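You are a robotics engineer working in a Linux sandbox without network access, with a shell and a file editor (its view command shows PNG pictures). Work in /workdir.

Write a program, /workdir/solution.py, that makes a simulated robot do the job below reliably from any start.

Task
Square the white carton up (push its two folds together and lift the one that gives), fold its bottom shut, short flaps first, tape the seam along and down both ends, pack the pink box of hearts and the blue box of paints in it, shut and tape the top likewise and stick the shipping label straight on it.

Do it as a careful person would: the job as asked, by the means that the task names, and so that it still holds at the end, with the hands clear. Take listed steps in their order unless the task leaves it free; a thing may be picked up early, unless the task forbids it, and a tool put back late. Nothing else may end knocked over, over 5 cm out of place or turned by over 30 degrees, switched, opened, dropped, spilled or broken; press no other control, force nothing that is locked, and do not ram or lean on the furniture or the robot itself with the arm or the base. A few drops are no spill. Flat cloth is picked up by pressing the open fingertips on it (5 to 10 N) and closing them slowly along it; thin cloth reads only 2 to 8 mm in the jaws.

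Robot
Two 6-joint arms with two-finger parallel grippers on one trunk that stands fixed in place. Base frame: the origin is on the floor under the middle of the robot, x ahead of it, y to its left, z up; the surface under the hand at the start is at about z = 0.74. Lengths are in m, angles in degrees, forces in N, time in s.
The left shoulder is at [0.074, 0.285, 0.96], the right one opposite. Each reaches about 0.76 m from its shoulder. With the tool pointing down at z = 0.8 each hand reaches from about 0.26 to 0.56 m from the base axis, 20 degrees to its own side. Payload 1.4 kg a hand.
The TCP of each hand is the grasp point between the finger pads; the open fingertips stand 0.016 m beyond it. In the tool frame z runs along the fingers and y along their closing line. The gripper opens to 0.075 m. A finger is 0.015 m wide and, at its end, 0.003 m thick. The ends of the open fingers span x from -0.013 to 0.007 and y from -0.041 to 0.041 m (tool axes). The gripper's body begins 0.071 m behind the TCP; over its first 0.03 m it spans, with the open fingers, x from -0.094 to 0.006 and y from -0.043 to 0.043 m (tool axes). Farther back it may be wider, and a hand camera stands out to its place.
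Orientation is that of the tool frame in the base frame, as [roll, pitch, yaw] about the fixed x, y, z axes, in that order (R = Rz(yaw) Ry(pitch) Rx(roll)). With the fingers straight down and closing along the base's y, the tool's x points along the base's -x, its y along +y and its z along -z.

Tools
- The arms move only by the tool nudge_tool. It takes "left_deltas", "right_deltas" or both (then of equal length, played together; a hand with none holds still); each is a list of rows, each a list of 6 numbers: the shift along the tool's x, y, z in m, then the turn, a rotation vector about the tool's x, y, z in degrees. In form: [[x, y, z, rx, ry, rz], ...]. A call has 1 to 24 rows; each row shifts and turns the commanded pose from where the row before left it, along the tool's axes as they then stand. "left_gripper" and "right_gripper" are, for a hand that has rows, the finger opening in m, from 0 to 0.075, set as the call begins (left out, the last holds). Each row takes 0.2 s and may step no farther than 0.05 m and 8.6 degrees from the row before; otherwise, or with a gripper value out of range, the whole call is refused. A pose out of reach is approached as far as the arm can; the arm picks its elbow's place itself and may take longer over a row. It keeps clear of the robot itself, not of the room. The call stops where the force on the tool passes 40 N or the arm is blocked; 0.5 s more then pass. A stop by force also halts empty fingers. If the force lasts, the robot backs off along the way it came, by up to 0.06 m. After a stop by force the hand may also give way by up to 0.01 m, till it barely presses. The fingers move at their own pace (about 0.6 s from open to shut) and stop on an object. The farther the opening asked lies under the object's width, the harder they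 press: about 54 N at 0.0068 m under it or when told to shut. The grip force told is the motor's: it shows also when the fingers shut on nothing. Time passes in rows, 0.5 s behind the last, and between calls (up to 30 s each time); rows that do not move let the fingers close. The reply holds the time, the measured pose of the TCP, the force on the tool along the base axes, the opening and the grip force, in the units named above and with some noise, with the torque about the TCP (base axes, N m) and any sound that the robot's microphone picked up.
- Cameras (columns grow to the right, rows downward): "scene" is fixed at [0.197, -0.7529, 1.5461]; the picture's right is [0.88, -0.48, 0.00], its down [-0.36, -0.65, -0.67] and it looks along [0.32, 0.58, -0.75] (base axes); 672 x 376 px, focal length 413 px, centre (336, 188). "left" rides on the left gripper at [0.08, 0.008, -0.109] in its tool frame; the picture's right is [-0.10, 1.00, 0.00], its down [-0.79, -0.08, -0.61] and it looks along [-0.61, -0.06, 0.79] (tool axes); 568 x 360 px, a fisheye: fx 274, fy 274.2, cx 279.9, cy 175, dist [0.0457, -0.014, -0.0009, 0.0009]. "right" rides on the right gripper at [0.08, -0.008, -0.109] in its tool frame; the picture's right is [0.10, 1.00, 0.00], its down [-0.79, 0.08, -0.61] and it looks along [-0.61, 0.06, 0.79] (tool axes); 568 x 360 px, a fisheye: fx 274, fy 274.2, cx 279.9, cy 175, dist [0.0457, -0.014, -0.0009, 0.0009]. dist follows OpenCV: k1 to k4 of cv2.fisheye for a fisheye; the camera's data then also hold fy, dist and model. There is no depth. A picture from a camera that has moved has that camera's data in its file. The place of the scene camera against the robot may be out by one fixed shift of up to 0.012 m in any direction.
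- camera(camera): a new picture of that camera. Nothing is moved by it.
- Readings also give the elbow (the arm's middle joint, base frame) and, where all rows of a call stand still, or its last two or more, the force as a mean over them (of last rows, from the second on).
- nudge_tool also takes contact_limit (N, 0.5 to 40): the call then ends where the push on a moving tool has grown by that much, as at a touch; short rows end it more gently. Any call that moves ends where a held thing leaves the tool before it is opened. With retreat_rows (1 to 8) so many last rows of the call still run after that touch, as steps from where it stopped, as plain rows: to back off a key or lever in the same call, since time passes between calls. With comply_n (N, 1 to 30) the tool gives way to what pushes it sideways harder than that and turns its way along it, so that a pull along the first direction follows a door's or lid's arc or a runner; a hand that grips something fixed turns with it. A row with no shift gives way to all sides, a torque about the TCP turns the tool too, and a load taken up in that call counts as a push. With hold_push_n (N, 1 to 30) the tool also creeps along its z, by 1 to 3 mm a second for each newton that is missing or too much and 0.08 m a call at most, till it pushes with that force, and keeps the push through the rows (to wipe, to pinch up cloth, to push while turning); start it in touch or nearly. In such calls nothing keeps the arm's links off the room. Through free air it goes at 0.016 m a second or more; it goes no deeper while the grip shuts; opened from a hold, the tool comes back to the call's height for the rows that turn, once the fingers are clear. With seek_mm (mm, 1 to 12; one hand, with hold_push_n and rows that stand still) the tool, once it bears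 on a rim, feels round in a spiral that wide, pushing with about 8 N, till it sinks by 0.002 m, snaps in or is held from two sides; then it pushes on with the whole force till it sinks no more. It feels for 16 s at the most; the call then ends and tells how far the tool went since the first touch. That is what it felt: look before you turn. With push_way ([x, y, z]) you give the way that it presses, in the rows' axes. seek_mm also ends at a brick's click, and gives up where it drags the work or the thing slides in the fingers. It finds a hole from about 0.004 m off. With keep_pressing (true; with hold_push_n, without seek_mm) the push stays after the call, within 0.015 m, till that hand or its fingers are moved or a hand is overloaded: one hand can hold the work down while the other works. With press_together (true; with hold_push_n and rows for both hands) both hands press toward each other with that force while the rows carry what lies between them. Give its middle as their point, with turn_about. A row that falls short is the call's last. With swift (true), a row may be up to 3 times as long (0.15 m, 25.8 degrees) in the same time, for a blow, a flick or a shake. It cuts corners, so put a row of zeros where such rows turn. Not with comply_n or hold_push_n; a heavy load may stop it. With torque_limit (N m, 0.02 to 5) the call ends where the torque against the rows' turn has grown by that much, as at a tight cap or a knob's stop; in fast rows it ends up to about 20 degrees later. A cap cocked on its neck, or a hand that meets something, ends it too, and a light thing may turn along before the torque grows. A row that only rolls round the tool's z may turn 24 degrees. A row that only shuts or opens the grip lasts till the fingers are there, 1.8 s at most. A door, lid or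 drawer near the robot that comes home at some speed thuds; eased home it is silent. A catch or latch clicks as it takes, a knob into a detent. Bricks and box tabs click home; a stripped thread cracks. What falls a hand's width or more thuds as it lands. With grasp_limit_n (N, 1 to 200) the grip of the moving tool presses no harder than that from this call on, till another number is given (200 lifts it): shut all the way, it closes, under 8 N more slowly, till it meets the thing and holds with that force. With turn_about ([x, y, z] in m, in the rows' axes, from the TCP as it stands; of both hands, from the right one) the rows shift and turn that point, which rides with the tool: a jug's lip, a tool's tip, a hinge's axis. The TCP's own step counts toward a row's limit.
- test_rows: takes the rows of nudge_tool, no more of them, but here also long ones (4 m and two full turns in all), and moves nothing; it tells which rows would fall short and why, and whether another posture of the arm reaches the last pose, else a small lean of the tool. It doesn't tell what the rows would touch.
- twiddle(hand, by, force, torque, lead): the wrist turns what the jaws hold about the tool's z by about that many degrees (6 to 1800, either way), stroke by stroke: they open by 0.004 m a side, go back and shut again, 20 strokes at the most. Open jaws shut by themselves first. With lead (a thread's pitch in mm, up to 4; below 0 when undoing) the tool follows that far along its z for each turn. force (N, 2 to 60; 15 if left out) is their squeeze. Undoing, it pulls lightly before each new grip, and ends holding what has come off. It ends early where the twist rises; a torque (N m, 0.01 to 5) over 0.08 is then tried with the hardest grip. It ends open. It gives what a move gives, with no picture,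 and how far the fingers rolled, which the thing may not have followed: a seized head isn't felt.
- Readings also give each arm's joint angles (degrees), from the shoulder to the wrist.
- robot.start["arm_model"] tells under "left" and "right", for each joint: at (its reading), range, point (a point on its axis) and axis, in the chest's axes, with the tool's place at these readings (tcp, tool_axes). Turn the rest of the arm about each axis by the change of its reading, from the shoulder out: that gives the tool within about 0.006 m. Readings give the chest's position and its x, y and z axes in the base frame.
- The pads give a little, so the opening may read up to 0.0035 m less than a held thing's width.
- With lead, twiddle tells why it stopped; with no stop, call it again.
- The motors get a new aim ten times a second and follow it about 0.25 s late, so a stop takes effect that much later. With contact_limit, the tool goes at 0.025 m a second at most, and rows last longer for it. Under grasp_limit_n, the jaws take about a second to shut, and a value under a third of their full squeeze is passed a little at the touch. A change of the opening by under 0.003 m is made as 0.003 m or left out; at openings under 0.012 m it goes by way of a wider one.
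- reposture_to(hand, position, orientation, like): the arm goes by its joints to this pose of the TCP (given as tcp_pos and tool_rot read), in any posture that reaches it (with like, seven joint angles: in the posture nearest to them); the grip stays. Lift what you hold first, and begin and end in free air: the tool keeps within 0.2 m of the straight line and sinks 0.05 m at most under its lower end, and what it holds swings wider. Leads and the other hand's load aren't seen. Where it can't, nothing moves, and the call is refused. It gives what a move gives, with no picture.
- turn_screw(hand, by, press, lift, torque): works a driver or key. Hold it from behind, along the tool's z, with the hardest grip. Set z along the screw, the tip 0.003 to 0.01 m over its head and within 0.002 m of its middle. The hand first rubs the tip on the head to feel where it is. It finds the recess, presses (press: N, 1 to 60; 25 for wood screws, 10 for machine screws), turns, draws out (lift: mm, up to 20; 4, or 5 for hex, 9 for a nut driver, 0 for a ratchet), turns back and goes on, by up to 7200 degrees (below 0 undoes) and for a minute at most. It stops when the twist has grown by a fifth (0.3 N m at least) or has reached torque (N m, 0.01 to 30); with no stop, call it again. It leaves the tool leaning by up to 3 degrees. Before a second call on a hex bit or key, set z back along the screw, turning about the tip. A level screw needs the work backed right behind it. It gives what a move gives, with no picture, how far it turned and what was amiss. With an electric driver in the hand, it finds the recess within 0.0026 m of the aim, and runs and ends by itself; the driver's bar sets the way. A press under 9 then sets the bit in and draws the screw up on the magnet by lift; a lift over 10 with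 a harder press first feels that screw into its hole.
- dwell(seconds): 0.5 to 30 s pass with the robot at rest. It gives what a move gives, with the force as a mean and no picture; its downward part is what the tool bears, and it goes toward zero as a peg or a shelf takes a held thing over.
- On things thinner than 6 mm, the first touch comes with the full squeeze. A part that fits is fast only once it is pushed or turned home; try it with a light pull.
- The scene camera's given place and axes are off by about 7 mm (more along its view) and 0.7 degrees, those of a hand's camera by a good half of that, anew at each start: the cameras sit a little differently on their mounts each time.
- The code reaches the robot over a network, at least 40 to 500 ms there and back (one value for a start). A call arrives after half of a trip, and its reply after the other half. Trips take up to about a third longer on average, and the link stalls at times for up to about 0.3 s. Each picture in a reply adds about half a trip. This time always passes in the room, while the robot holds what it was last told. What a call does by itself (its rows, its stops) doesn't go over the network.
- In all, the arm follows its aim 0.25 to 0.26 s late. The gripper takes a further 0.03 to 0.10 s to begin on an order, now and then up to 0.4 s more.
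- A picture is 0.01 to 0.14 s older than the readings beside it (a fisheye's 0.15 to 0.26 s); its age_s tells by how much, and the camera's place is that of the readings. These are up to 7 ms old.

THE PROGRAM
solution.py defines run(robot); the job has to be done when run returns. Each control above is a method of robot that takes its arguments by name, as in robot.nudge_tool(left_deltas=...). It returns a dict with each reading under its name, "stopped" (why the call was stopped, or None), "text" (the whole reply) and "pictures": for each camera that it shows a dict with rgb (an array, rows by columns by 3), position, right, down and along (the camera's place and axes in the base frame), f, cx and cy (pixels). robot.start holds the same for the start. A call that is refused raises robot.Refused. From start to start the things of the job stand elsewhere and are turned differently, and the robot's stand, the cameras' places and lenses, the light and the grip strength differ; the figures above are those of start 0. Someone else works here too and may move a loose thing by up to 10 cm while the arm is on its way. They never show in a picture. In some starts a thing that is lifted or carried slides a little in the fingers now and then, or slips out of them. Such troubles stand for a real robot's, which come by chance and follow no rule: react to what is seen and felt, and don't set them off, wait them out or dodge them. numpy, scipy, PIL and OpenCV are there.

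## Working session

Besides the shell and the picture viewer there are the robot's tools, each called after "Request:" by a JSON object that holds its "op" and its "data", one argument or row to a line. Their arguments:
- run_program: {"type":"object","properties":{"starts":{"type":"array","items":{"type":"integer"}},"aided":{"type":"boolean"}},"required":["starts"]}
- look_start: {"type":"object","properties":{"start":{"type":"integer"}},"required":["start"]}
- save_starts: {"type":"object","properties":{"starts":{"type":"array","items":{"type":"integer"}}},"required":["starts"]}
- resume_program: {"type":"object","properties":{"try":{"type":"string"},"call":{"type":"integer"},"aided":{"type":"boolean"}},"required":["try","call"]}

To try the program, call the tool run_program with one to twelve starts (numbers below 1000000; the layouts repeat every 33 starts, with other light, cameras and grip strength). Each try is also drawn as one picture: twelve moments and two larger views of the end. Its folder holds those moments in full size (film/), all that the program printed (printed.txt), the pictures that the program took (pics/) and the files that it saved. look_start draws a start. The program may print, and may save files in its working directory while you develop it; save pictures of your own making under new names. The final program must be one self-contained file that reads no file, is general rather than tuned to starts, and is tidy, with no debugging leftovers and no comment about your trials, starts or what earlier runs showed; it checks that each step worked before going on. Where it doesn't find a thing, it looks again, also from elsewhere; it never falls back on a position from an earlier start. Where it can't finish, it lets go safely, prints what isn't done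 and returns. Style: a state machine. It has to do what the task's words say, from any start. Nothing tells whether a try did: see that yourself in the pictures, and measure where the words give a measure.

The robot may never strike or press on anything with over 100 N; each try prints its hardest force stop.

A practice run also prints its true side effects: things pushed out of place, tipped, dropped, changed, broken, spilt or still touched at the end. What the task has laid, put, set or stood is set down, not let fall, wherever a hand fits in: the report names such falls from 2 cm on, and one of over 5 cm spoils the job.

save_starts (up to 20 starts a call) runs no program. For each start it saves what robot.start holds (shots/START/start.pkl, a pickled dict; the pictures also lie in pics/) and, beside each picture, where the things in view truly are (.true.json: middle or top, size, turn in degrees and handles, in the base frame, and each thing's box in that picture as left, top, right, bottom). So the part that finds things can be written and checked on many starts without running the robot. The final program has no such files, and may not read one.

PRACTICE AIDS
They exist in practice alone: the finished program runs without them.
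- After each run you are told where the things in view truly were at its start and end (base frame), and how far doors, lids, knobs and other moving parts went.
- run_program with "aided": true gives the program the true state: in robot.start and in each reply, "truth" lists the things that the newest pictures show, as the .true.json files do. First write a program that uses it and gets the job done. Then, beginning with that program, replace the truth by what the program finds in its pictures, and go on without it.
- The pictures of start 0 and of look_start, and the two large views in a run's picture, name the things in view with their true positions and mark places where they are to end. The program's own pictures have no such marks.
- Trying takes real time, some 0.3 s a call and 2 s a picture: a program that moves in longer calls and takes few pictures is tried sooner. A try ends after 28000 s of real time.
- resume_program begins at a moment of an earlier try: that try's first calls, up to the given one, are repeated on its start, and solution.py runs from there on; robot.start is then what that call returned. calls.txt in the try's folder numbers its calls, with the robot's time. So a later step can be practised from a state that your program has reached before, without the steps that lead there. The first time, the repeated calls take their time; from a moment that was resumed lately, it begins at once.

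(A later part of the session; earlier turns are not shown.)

```bash
cd /workdir && ls && cat build.sh && wc -l src/*.py && cat src/a_geometry.py
```

```text
__pycache__
a1.txt
a2.txt
body.py
build.sh
cam.py
ctl.py
dry.py
exp.py
fitbox.py
fr.pkl
freeba.py
geo.py
kin.py
lay.py
lib.py
lp
mkposes.py
mont.py
offl.py
pics
plan.py
poses.pkl
pr
prog.py
reach.py
runs
shots
solution.py
src
start0
steps.py
t1.py
t2.py
t3.py
t4.py
t5.py
t6.py
v
#!/bin/bash
cd /workdir && cat src/[a-z]_*.py > prog.py && python3 -c "import prog"
  209 src/a_geometry.py
  356 src/b_arms.py
  161 src/c_vision.py
  166 src/d_fitting.py
   96 src/e_things.py
  988 total
"""Square up, fold, tape, pack and label a carton with a two-armed robot.

The program is a state machine (class Job). Lengths are in m, angles in degrees, forces in N,
all in the robot's base frame unless a name says otherwise.
"""
from dataclasses import dataclass, field, replace
from itertools import combinations, product

import cv2
import numpy as np
from scipy.spatial.transform import Rotation


class Setback(Exception):
    """A step did not give the result that it should."""


# ---------------------------------------------------------------- geometry

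X, Y, Z = np.eye(3)
ZERO = np.zeros(3)
LEVEL = X + Y
TABLE = 0.74


def vec(*values):
    return np.array(values, float)


def norm(v):
    return np.linalg.norm(v, axis=-1)


def unit(v):
    return v / np.maximum(norm(v), 1e-12)[..., None]


def sin(angle):
    return np.sin(np.radians(angle))


def cos(angle):
    return np.cos(np.radians(angle))


def wrap(angle, period=360):
    return (angle + period / 2) % period - period / 2


def heading(angle):
    return vec(cos(angle), sin(angle), 0)


def azimuth(v):
    return np.degrees(np.arctan2(v[1], v[0]))


def at_height(p, z):
    return vec(p[0], p[1], z)


def turn(axis, angle=1.0):
    """The rotation by the rotation vector axis * angle."""
    return Rotation.from_rotvec(axis * angle, degrees=True).as_matrix()


def turn_between(a, b):
    """The rotation vector from orientation a to b, in a's axes."""
    return Rotation.from_matrix(a.T @ b).as_rotvec(degrees=True)


def frame(z, x):
    z = unit(z)
    x = unit(x - z * (x @ z))
    return np.column_stack([x, np.cross(z, x), z])


def tool(bearing, tilt, roll=0.0):
    """A hand whose fingers point down, raised by tilt toward bearing and rolled about themselves."""
    return turn(Z, bearing) @ turn(Y, 180 - tilt) @ turn(Z, roll)


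@dataclass
class Block:
    """An upright box: its middle, its size and the bearing of its first side."""
    middle: np.ndarray
    size: np.ndarray
    bearing: float = 0.0

    def distance(self, points):
        local = np.abs((points - self.middle) @ turn(Z, self.bearing)) - self.size / 2
        return norm(np.maximum(local, 0)) + np.minimum(local.max(-1), 0)

    def corners(self):
        signs = np.array(list(product((-0.5, 0.5), repeat=3)))
        return self.middle + (signs * self.size) @ turn(Z, self.bearing).T


def beads(start, end, radius, count):
    """A row of spheres (x, y, z, radius)."""
    return np.c_[np.linspace(start, end, count), np.full(count, radius)]


def placed(spheres, p, R):
    """Spheres given in the frame (p, R), in the base frame; p and R may be stacks."""
    middles = spheres[:, :3] @ np.swapaxes(R, -1, -2) + p[..., None, :]
    return np.concatenate([middles, np.broadcast_to(spheres[:, 3:], middles[..., :1].shape)], -1)


# ---------------------------------------------------------------- kinematics

SIDES = {'left': 1, 'right': -1}
LOWER = vec(-148, -88, 2, -88, 2, -118)
UPPER = vec(173, 118, 175, 88, 178, 118)
UPPER_ARM, FOREARM, ELBOW_STEP, WRIST_LINK = 0.264, 0.245, 0.06, 0.074
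WRIST_TO_TCP = vec(0.044, 0, 0.1663)
TIP = vec(-0.003, 0, 0.016)
OPEN = 0.075
ROBOT_BODY = [Block(vec(-0.05, 0, 0.7), vec(0.4, 0.9, 0.3)), Block(vec(-0.045, 0, 1.3), vec(0.08, 0.08, 1))]


def shoulder(side):
    return vec(0.06, 0.3 * side, 0.96)


def linkage(side, q):
    """Joint points, joint axes, TCP and tool orientation for joint angles q (or a stack of them)."""
    q1, q2, q3, q4, q5, q6 = np.moveaxis(np.asarray(q, float)[..., None], -2, 0)
    out = cos(q1) * X - side * sin(q1) * Y
    across, up = np.cross(Z, out), np.broadcast_to(Z, out.shape)

    def pitched(angle):
        return cos(angle) * out - sin(angle) * up, sin(angle) * out + cos(angle) * up

    fore, fore_up = pitched(q2 + q3 - 90)
    link, link_up = pitched(q2 + q3 + q4 - 90)
    yaw, roll = side * (q5 - 90), -side * q6
    z, y = cos(yaw) * link + sin(yaw) * across, cos(yaw) * across - sin(yaw) * link
    R = np.stack([sin(roll) * y - cos(roll) * link_up, cos(roll) * y + sin(roll) * link_up, z], -1)
    base = shoulder(side) + 0.02 * out
    elbow = base + UPPER_ARM * pitched(q2)[1]
    knuckle = elbow + FOREARM * fore + ELBOW_STEP * fore_up
    wrist = knuckle + WRIST_LINK * link
    points = np.stack([base - 0.02 * out, base, elbow, knuckle, wrist, wrist], -2)
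    axes = np.stack([-side * up, across, across, across, side * link_up, -side * z], -2)
    return points, axes, wrist + R @ WRIST_TO_TCP, R


def forward(side, q):
    return linkage(side, q)[2:]


def inverse(side, p, R):
    """Joint angles for a TCP pose, and how many degrees they are inside their range (below 0: outside)."""
    wrist = p - R @ WRIST_TO_TCP - shoulder(side)
    bearing = azimuth(wrist)
    out, across = heading(bearing), heading(bearing + 90)
    x, y, z = R.T
    pitch = wrap(np.degrees(np.arctan2(-z[2], z @ out)) - 90) + 90
    yaw = np.degrees(np.arcsin(np.clip(z @ across, -1, 1)))
    roll = np.degrees(np.arctan2(x @ across, y @ across))
    ahead, above = wrist @ out - 0.02 - WRIST_LINK * cos(pitch), wrist[2] + WRIST_LINK * sin(pitch)
    span, fore = np.hypot(ahead, above), np.hypot(FOREARM, ELBOW_STEP)
    bend = np.arccos(np.clip((span ** 2 - UPPER_ARM ** 2 - fore ** 2) / (2 * UPPER_ARM * fore), -1, 1))
    q2 = np.degrees(np.arctan2(ahead, above) - np.arctan2(fore * np.sin(bend), UPPER_ARM + fore * np.cos(bend)))
    q3 = np.degrees(bend + np.arctan2(ELBOW_STEP, FOREARM))
    q = vec(-side * bearing, q2, q3, pitch - q2 - q3 + 90, 90 + side * yaw, -side * roll)
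    return q, min((q - LOWER).min(), (UPPER - q).min(), 500 * (UPPER_ARM + fore - span))


def jacobian(side, q, point):
    """Shift of a point on the hand and turn of the hand, for a radian of each joint."""
    points, axes = linkage(side, q)[:2]
    return np.vstack([np.cross(axes, point - points).T, axes.T])


def hand_spheres(gap):
    parts = [beads((-0.044, 0, -0.11), (-0.044, 0, -0.17), 0.036, 3),
             beads((-0.004, -0.036, -0.074), (-0.004, 0.036, -0.074), 0.015, 4),
             beads((0.01, 0, -0.125), (0.07, 0, -0.12), 0.008, 4), [(0.087, 0, -0.118, 0.02)]]
    for sign in (1, -1):
        y = sign * gap / 2
        parts += [beads((0, y + sign * 0.002, 0.010), (0, y + sign * 0.005, -0.026), 0.008, 5),
                  beads((-0.001, y + sign * 0.008, -0.041), (-0.001, y + sign * 0.012, -0.057), 0.013, 2),
                  beads((-0.012, y + sign * 0.003, -0.002), (-0.065, y + sign * 0.008, -0.06), 0.008, 7),
                  beads((-0.016, y + sign * 0.007, -0.03), (-0.03, y + sign * 0.01, -0.056), 0.013, 3),
                  beads((-0.016, sign * 0.026, -0.09), (-0.076, sign * 0.026, -0.086), 0.021, 3)]
    return np.vstack(parts)


def arm_spheres(side, q, hand):
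    """Spheres that cover an arm, with those of the hand given in the tool frame."""
    points, axes, p, R = linkage(side, q)
    _, base, elbow, knuckle, wrist, _ = np.moveaxis(points, -2, 0)
    back = side * axes[..., 4, :]
    links = [(base, elbow, 0.04, 6), (elbow, knuckle, 0.038, 7),
             (knuckle + 0.03 * back, wrist + 0.065 * back, 0.036, 3), (wrist, wrist, 0.036, 1)]
    parts = []
    for start, end, radius, count in links:
        middles = np.linspace(start, end, count, axis=-2)
        parts.append(np.concatenate([middles, np.full_like(middles[..., :1], radius)], -1))
    return np.concatenate(parts + [placed(hand, p, R)], -2)


def sphere_gap(a, b):
    """The least gap between two sets of spheres; either may be a stack."""
    square = ((a[..., :3] ** 2).sum(-1)[..., :, None] + (b[..., :3] ** 2).sum(-1)[..., None, :]
              - 2 * a[..., :3] @ np.swapaxes(b[..., :3], -1, -2))
    return (np.sqrt(np.maximum(square, 0)) - a[..., :, None, 3] - b[..., None, :, 3]).min((-1, -2))
```

```bash
cd /workdir && cat src/b_arms.py
```

```text
# ---------------------------------------------------------------- arms

STIFFNESS = np.radians([80, 80, 80, 10, 10, 10])  # N m a degree
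FLEX = vec(0.03, 0.03, 0.03, 0.7, 0.7, 0.7)  # degrees a N m that the motors' readings miss
FRICTION = vec(0.3, 0.7, 1.0, 0.9, 0.55, 0.58)  # degrees
TRIM_LIMIT = vec(3, 4.5, 4, 14, 12, 12)
HAND_WEIGHT, HAND_CENTRE = 9.5, vec(-0.04, 0, -0.11)
ARM_GUARD = 0.02
ELBOW_ROOM = 0.035


class Slipped(Setback):
    """What a hand carried has left it."""


@dataclass
class Aim:
    """The tool point `at` is to be at p, with the tool turned R, pushing with `force`.

    Along the direction `soft` the place is left to what the tool touches.
    """
    p: np.ndarray
    R: np.ndarray
    at: np.ndarray = field(default_factory=TIP.copy)
    force: np.ndarray = field(default_factory=ZERO.copy)
    soft: np.ndarray = None

    @property
    def tcp(self):
        return self.p - self.R @ self.at

    def by(self, shift):
        return replace(self, p=self.p + shift)

    def back(self, distance):
        return self.by(-distance * self.R[:, 2])

    def pushing(self, force, soft=None):
        return replace(self, force=force, soft=soft)


@dataclass
class Load:
    """What a hand carries, in the tool frame."""
    weight: float
    centre: np.ndarray
    spheres: np.ndarray


class Arm:
    """One arm: where it truly is, and which commands bring its soft joints to an aim."""

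    def __init__(self, name, start):
        self.name, self.side = name, SIDES[name]
        self.offset, self.trim, self.sense = np.zeros((3, 6))
        self.friction = FRICTION.copy()
        self.load = self.aim = None
        self.adrift = False
        self.read(start)
        self.command, self.aim = self.reading, self.here()
        picture, (p, R) = start['pictures'][name], self.reading
        self.given_mount = R.T @ (picture['position'] - p), R.T @ camera_axes(picture)
        self.mount = self.given_mount

    def read(self, reply):
        turned = Rotation.from_euler('xyz', reply[self.name + '_tool_rot'], degrees=True)
        self.reading = np.array(reply[self.name + '_tcp_pos']), turned.as_matrix()
        self.gap = reply[self.name + '_finger_gap']
        self.locate()

    def locate(self):
        self.q = self.true_angles(inverse(self.side, *self.reading)[0])
        self.p, self.R = forward(self.side, self.q)

    def true_angles(self, read):
        q = read + self.offset
        return q - FLEX * (self.hand_torque(q) + self.work_torque(q, self.aim))

    def torque(self, q, at, force):
        p, R = forward(self.side, q)
        return force @ jacobian(self.side, q, p + R @ at)[:3]

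    def hand_torque(self, q):
        return self.torque(q, HAND_CENTRE, HAND_WEIGHT * Z)

    def work_torque(self, q, aim):
        carrying = self.torque(q, self.load.centre, self.load.weight * Z) if self.load else 0
        return carrying + (self.torque(q, aim.at, aim.force) if aim else 0)

    def point(self, at=TIP):
        return self.p + self.R @ at

    def here(self, at=TIP):
        return Aim(self.point(at), self.R, at)

    def posture(self, q):
        return Aim(*forward(self.side, q), ZERO)

    def angles(self, aim):
        return inverse(self.side, aim.tcp, aim.R)[0]

    def margin(self, *aims):
        """How many degrees the joints stay inside their range at these aims."""
        least = []
        for aim in aims:
            q, margin = inverse(self.side, aim.tcp, aim.R)
            least.append(min(margin + 4, (q - self.offset - LOWER).min(), (UPPER + self.offset - q).min()))
        return min(least)

    def spheres(self, q=None):
        hand = hand_spheres(self.gap)
        return arm_spheres(self.side, self.q if q is None else q,
                           np.vstack([hand, self.load.spheres]) if self.load else hand)

    def yielded(self, aim, lead=0.0):
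        if aim.soft is None:
            return aim
        ahead = (self.point(aim.at) - aim.p) @ aim.soft + lead * np.sign(aim.force @ aim.soft)
        return aim.by(aim.soft * np.clip(ahead, -0.02, 0.02))

    def between(self, a, b, share, by_joints):
        if by_joints:
            p, R = forward(self.side, self.angles(a) * (1 - share) + self.angles(b) * share)
            p = p + R @ b.at
        else:
            p, R = (a.tcp + a.R @ b.at) * (1 - share) + b.p * share, a.R @ turn(turn_between(a.R, b.R), share)
        return Aim(p, R, b.at, a.force * (1 - share) + b.force * share)

    def commands(self, aims):
        """Joint commands for a way, with an allowance for sag and for friction."""
        resting, self.sense = self.q, np.zeros(6)
        commands = [inverse(self.side, *self.command)[0]]
        for aim in aims:
            q, margin = inverse(self.side, aim.tcp, aim.R)
            if margin < -4:
                raise Setback(f'the {self.name} hand cannot reach {aim.p.round(2)}')
            moves = np.abs(q - resting) > 0.12
            self.sense, resting = np.where(moves, np.sign(q - resting), self.sense), np.where(moves, q, resting)
            work = self.work_torque(q, aim)
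            q = q - self.offset + FLEX * (work + self.hand_torque(q)) + work / STIFFNESS
            commands.append(np.clip(q + self.trim + self.friction * self.sense, LOWER + 1 + vec(0, 0, 15, 0, 0, 0),
                                    UPPER - 1))
        return commands


def stride(a, b, step, angle):
    """How many rows it takes from pose a to pose b."""
    return max(1, int(np.ceil(max(norm(b[0] - a[0]) / step, norm(turn_between(a[1], b[1])) / angle))))


class Rig:
    """Both arms and the cameras."""

    def __init__(self, robot):
        self.robot = robot
        self.arms = {name: Arm(name, robot.start) for name in SIDES}
        self.left, self.right = self.arms.values()
        self.scene_pose = None
        self.obstacles = {'table': Block(vec(0.7, 0, TABLE - 0.1), vec(1.2, 3, 0.2))}
        self.heard = ''
        self.random = np.random.default_rng(0)

    def other(self, arm):
        return self.left if arm is self.right else self.right

    def call(self, control, **arguments):
        try:
            reply = getattr(self.robot, control)(**arguments)
        except self.robot.Refused as refusal:
            raise Setback(f'{control} was refused: {refusal}')
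        for arm in self.arms.values():
            arm.read(reply)
        self.heard += ''.join(line for line in reply['text'].splitlines() if line.startswith('heard'))
        return reply

    def send(self, poses, jaws, **options):
        """Plays commanded poses as rows; tells why they were stopped, if they were."""
        for first in range(0, len(next(iter(poses.values()))), 24):
            arguments = {name + '_gripper': float(np.clip(gap, 0, OPEN)) for name, gap in jaws.items()}
            for name, way in poses.items():
                way = [self.arms[name].command] + way[first:first + 24]
                arguments[name + '_deltas'] = [[*map(float, R.T @ (p2 - p)), *map(float, turn_between(R, R2))]
                                               for (p, R), (p2, R2) in zip(way, way[1:])]
            reply = self.call('nudge_tool', **arguments, **options)
            short = [arm for name, arm in self.arms.items() if f'{name} hand out of reach' in reply['text']]
            for name, way in poses.items():
                self.arms[name].command = way[first:first + 24][-1]
            for arm in self.arms.values() if reply['stopped'] else short:
                arm.command, arm.adrift = arm.reading, arm.adrift or not reply['stopped']
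            if reply['stopped'] or short:
                return reply['stopped'] or 'a hand fell short of its way'
        return None

    def way_points(self, legs, step, angle, by_joints):
        """Aims at even steps along the legs, equally many for each hand."""
        points = {name: [] for name in legs}
        last = {name: self.arms[name].yielded(self.arms[name].aim) for name in legs}
        for k in range(max(map(len, legs.values()))):
            goal = {name: self.arms[name].yielded(way[min(k, len(way) - 1)], 0.002) for name, way in legs.items()}
            count = max(stride((last[name].tcp, last[name].R), (aim.tcp, aim.R), step, angle)
                        for name, aim in goal.items())
            for name, aim in goal.items():
                points[name] += [self.arms[name].between(last[name], aim, (i + 1) / count, by_joints)
                                 for i in range(count)]
            last = goal
        return points

    def poses(self, points, still):
        commands = {name: self.arms[name].commands(aims) for name, aims in points.items()}
        poses = {name: [] for name in points}
        for k in range(len(next(iter(points.values())))):
            count = max(stride(forward(SIDES[name], way[k]), forward(SIDES[name], way[k + 1]), 0.044, 7.8)
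                        for name, way in commands.items())
            count = max(count, *(int(np.abs(way[k + 1] - way[k]).max() / 10) + 1 for way in commands.values()))
            for name, way in commands.items():
                poses[name] += zip(*forward(SIDES[name], np.linspace(way[k], way[k + 1], count + 1)[1:]))
        return {name: way + way[-1:] * still for name, way in poses.items()}

    def move(self, left=None, right=None, times=1, gain=0.7, step=0.03, angle=6, still=2, free=False,
             by_joints=False, jaws=None, retries=2):
        """Takes each hand through its aims, then trims its commands by `gain` of what is missing.

        A free move starts untrimmed. `times` repeats the last aim.
        """
        legs = {name: way if isinstance(way, list) else [way] for name, way in zip(SIDES, (left, right)) if way}
        arms = [self.arms[name] for name in legs]
        for _ in range(times):
            points = self.way_points(legs, step, angle, by_joints)
            before = {arm.name: arm.q for arm in arms}
            for arm in arms:
                arm.trim = arm.trim * (not free)
            poses = self.poses(points, still)
            for arm in arms:
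                legs[arm.name] = legs[arm.name][-1:]
                arm.aim = legs[arm.name][0]
            stopped = self.send(poses, jaws or {})
            if stopped:
                return self.after_stop(stopped, retries, gain=gain, step=step, jaws=jaws)
            for arm in arms:
                missing = arm.angles(arm.yielded(arm.aim)) - arm.q
                if not free:
                    arm.trim = np.clip(arm.trim + gain * missing, -TRIM_LIMIT, TRIM_LIMIT)
                elif still >= 3 and not arm.load:
                    lag = np.clip(missing * arm.sense, -0.6, 0.6) * (np.abs(arm.q - before[arm.name]) > 1.5)
                    arm.friction = np.clip(arm.friction + 0.25 * lag, 0.4 * FRICTION, 1.8 * FRICTION)

    def after_stop(self, reason, retries, **options):
        """A stop drops both hands' commands. Card that springs out of empty jaws is no reason to end a move."""
        goals = {name: arm.aim for name, arm in self.arms.items()}
        for arm in self.arms.values():
            arm.aim = arm.here(arm.aim.at)
        if 'held thing' in reason:
            for arm in self.arms.values():
                if arm.load and f'{arm.name} hand' in reason:
                    arm.load = None
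                    raise Slipped(f'the {arm.name} hand lost what it held')
            if retries:
                return self.move(**goals, **options, retries=retries - 1)
        for arm in self.arms.values():
            arm.trim = np.zeros(6)
        raise Setback(reason)

    def grip(self, limit=200, **gaps):
        stopped = self.send({name: [self.arms[name].command] for name in gaps}, gaps, grasp_limit_n=limit)
        if stopped:
            self.after_stop(stopped, 0)

    def anchor(self, arm):
        """Makes the commanded pose known again after a row fell short."""
        p, R = arm.reading
        self.call('reposture_to', hand=arm.name, position=p.tolist(),
                  orientation=Rotation.from_matrix(R).as_euler('xyz', degrees=True).tolist())
        arm.command, arm.adrift, arm.aim = (p, R), False, arm.here()

    def clearance(self, arm, q, other, ignore=()):
        spheres = arm.spheres(q)
        gaps = [sphere_gap(spheres, other) - ARM_GUARD]
        lower = spheres[..., 6:, :]
        for block in ROBOT_BODY + [block for name, block in self.obstacles.items() if name not in ignore]:
            gaps.append((block.distance(lower[..., :3]) - lower[..., 3]).min(-1))
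        return np.min(gaps, 0)

    def route(self, arm, goal, other, ignore):
        """Postures that lead round the obstacles to the goal, and how far the way cuts into them."""
        def judge(vias):
            ends = np.broadcast_to([arm.q, goal], (len(vias), 2, 6))
            corners = np.concatenate([ends[:, :1], vias, ends[:, 1:]], 1)
            way = np.linspace(corners[:, :-1], corners[:, 1:], 8, endpoint=False, axis=2).reshape(len(vias), -1, 6)
            gaps, tcp = self.clearance(arm, way, other, ignore), forward(arm.side, way)[0]
            wanted = np.minimum(ELBOW_ROOM, (at_ends + 0.25 * norm(tcp[:, :, None] - end_points)).min(-1) - 0.004)
            lack = np.maximum(wanted - gaps, 0).max(1)
            return lack, lack * 100 + np.abs(np.diff(corners, axis=1)).max(2).sum(1) / 400

        at_ends = self.clearance(arm, np.array([arm.q, goal]), other, ignore)
        end_points = forward(arm.side, np.array([arm.q, goal]))[0]
        best, spread = np.linspace(arm.q, goal, 4)[1:3], np.full((2, 6), 22.0)
        lack = judge(best[None])[0][0]
        if lack == 0:
            return [], 0
        for _ in range(7):
            noise = self.random.normal(size=(60, 2, 6)) + self.random.normal(size=(60, 1, 6))
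            vias = np.clip(best + 0.7 * spread * noise, LOWER + vec(90, 45, 35, 10, 15, 10), UPPER - 10)
            vias[0] = best
            lacks, costs = judge(vias)
            elite = np.argsort(costs)[:8]
            best, lack, spread = vias[elite[0]], lacks[elite[0]], 0.5 * spread + 0.5 * vias[elite].std(0)
        return [arm.posture(q) for q in best], lack

    def travel(self, left=None, right=None, jaws=None, ignore=()):
        """Takes the hands through free air, round the known things and each other."""
        goals = {name: aim for name, aim in zip(SIDES, (left, right)) if aim}
        options = dict(free=True, by_joints=True, step=0.045, angle=8, still=3)
        for name in goals:
            if self.arms[name].adrift:
                self.anchor(self.arms[name])
        ends = {name: self.arms[name].angles(aim) for name, aim in goals.items()}
        if len(goals) == 2:
            ways = [np.linspace(arm.q, ends[name], 16) for name, arm in self.arms.items()]
            gaps = np.minimum(self.clearance(self.left, ways[0], self.right.spheres(ways[1]), ignore),
                              self.clearance(self.right, ways[1], self.left.spheres(ways[0]), ignore))
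            if gaps.min() >= min(ELBOW_ROOM, gaps[0], gaps[-1]) - 0.002:
                return self.move(**goals, jaws=jaws, **options)

        def blocked(name):
            arm = self.arms[name]
            return -sphere_gap(arm.spheres(ends[name]), self.other(arm).spheres())

        for name in sorted(goals, key=blocked):
            arm = self.arms[name]
            vias, lack = self.route(arm, ends[name], self.other(arm).spheres(), ignore)
            if lack > ELBOW_ROOM:
                raise Setback(f'the {name} hand has no free way')
            self.move(**{name: vias + [goals[name]]}, jaws={name: jaws[name]} if name in (jaws or {}) else None,
                      **options)

    def look(self, camera):
        picture = self.robot.camera(camera=camera)['pictures'][camera]
        view = View(camera, picture, np.vstack([arm.spheres() for arm in self.arms.values()]))
        if camera in self.arms:
            arm = self.arms[camera]
            R = view.axes @ arm.given_mount[1].T
            view.read = inverse(arm.side, view.position - R @ arm.given_mount[0], R)[0]
        self.place(view)
        return view

    def place(self, view):
        """Gives a view its calibrated pose."""
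        if view.camera in self.arms:
            arm = self.arms[view.camera]
            view.q = arm.true_angles(view.read)
            p, R = forward(arm.side, view.q)
            view.position, view.axes = p + R @ arm.mount[0], R @ arm.mount[1]
        elif self.scene_pose:
            view.position, view.axes = self.scene_pose
```

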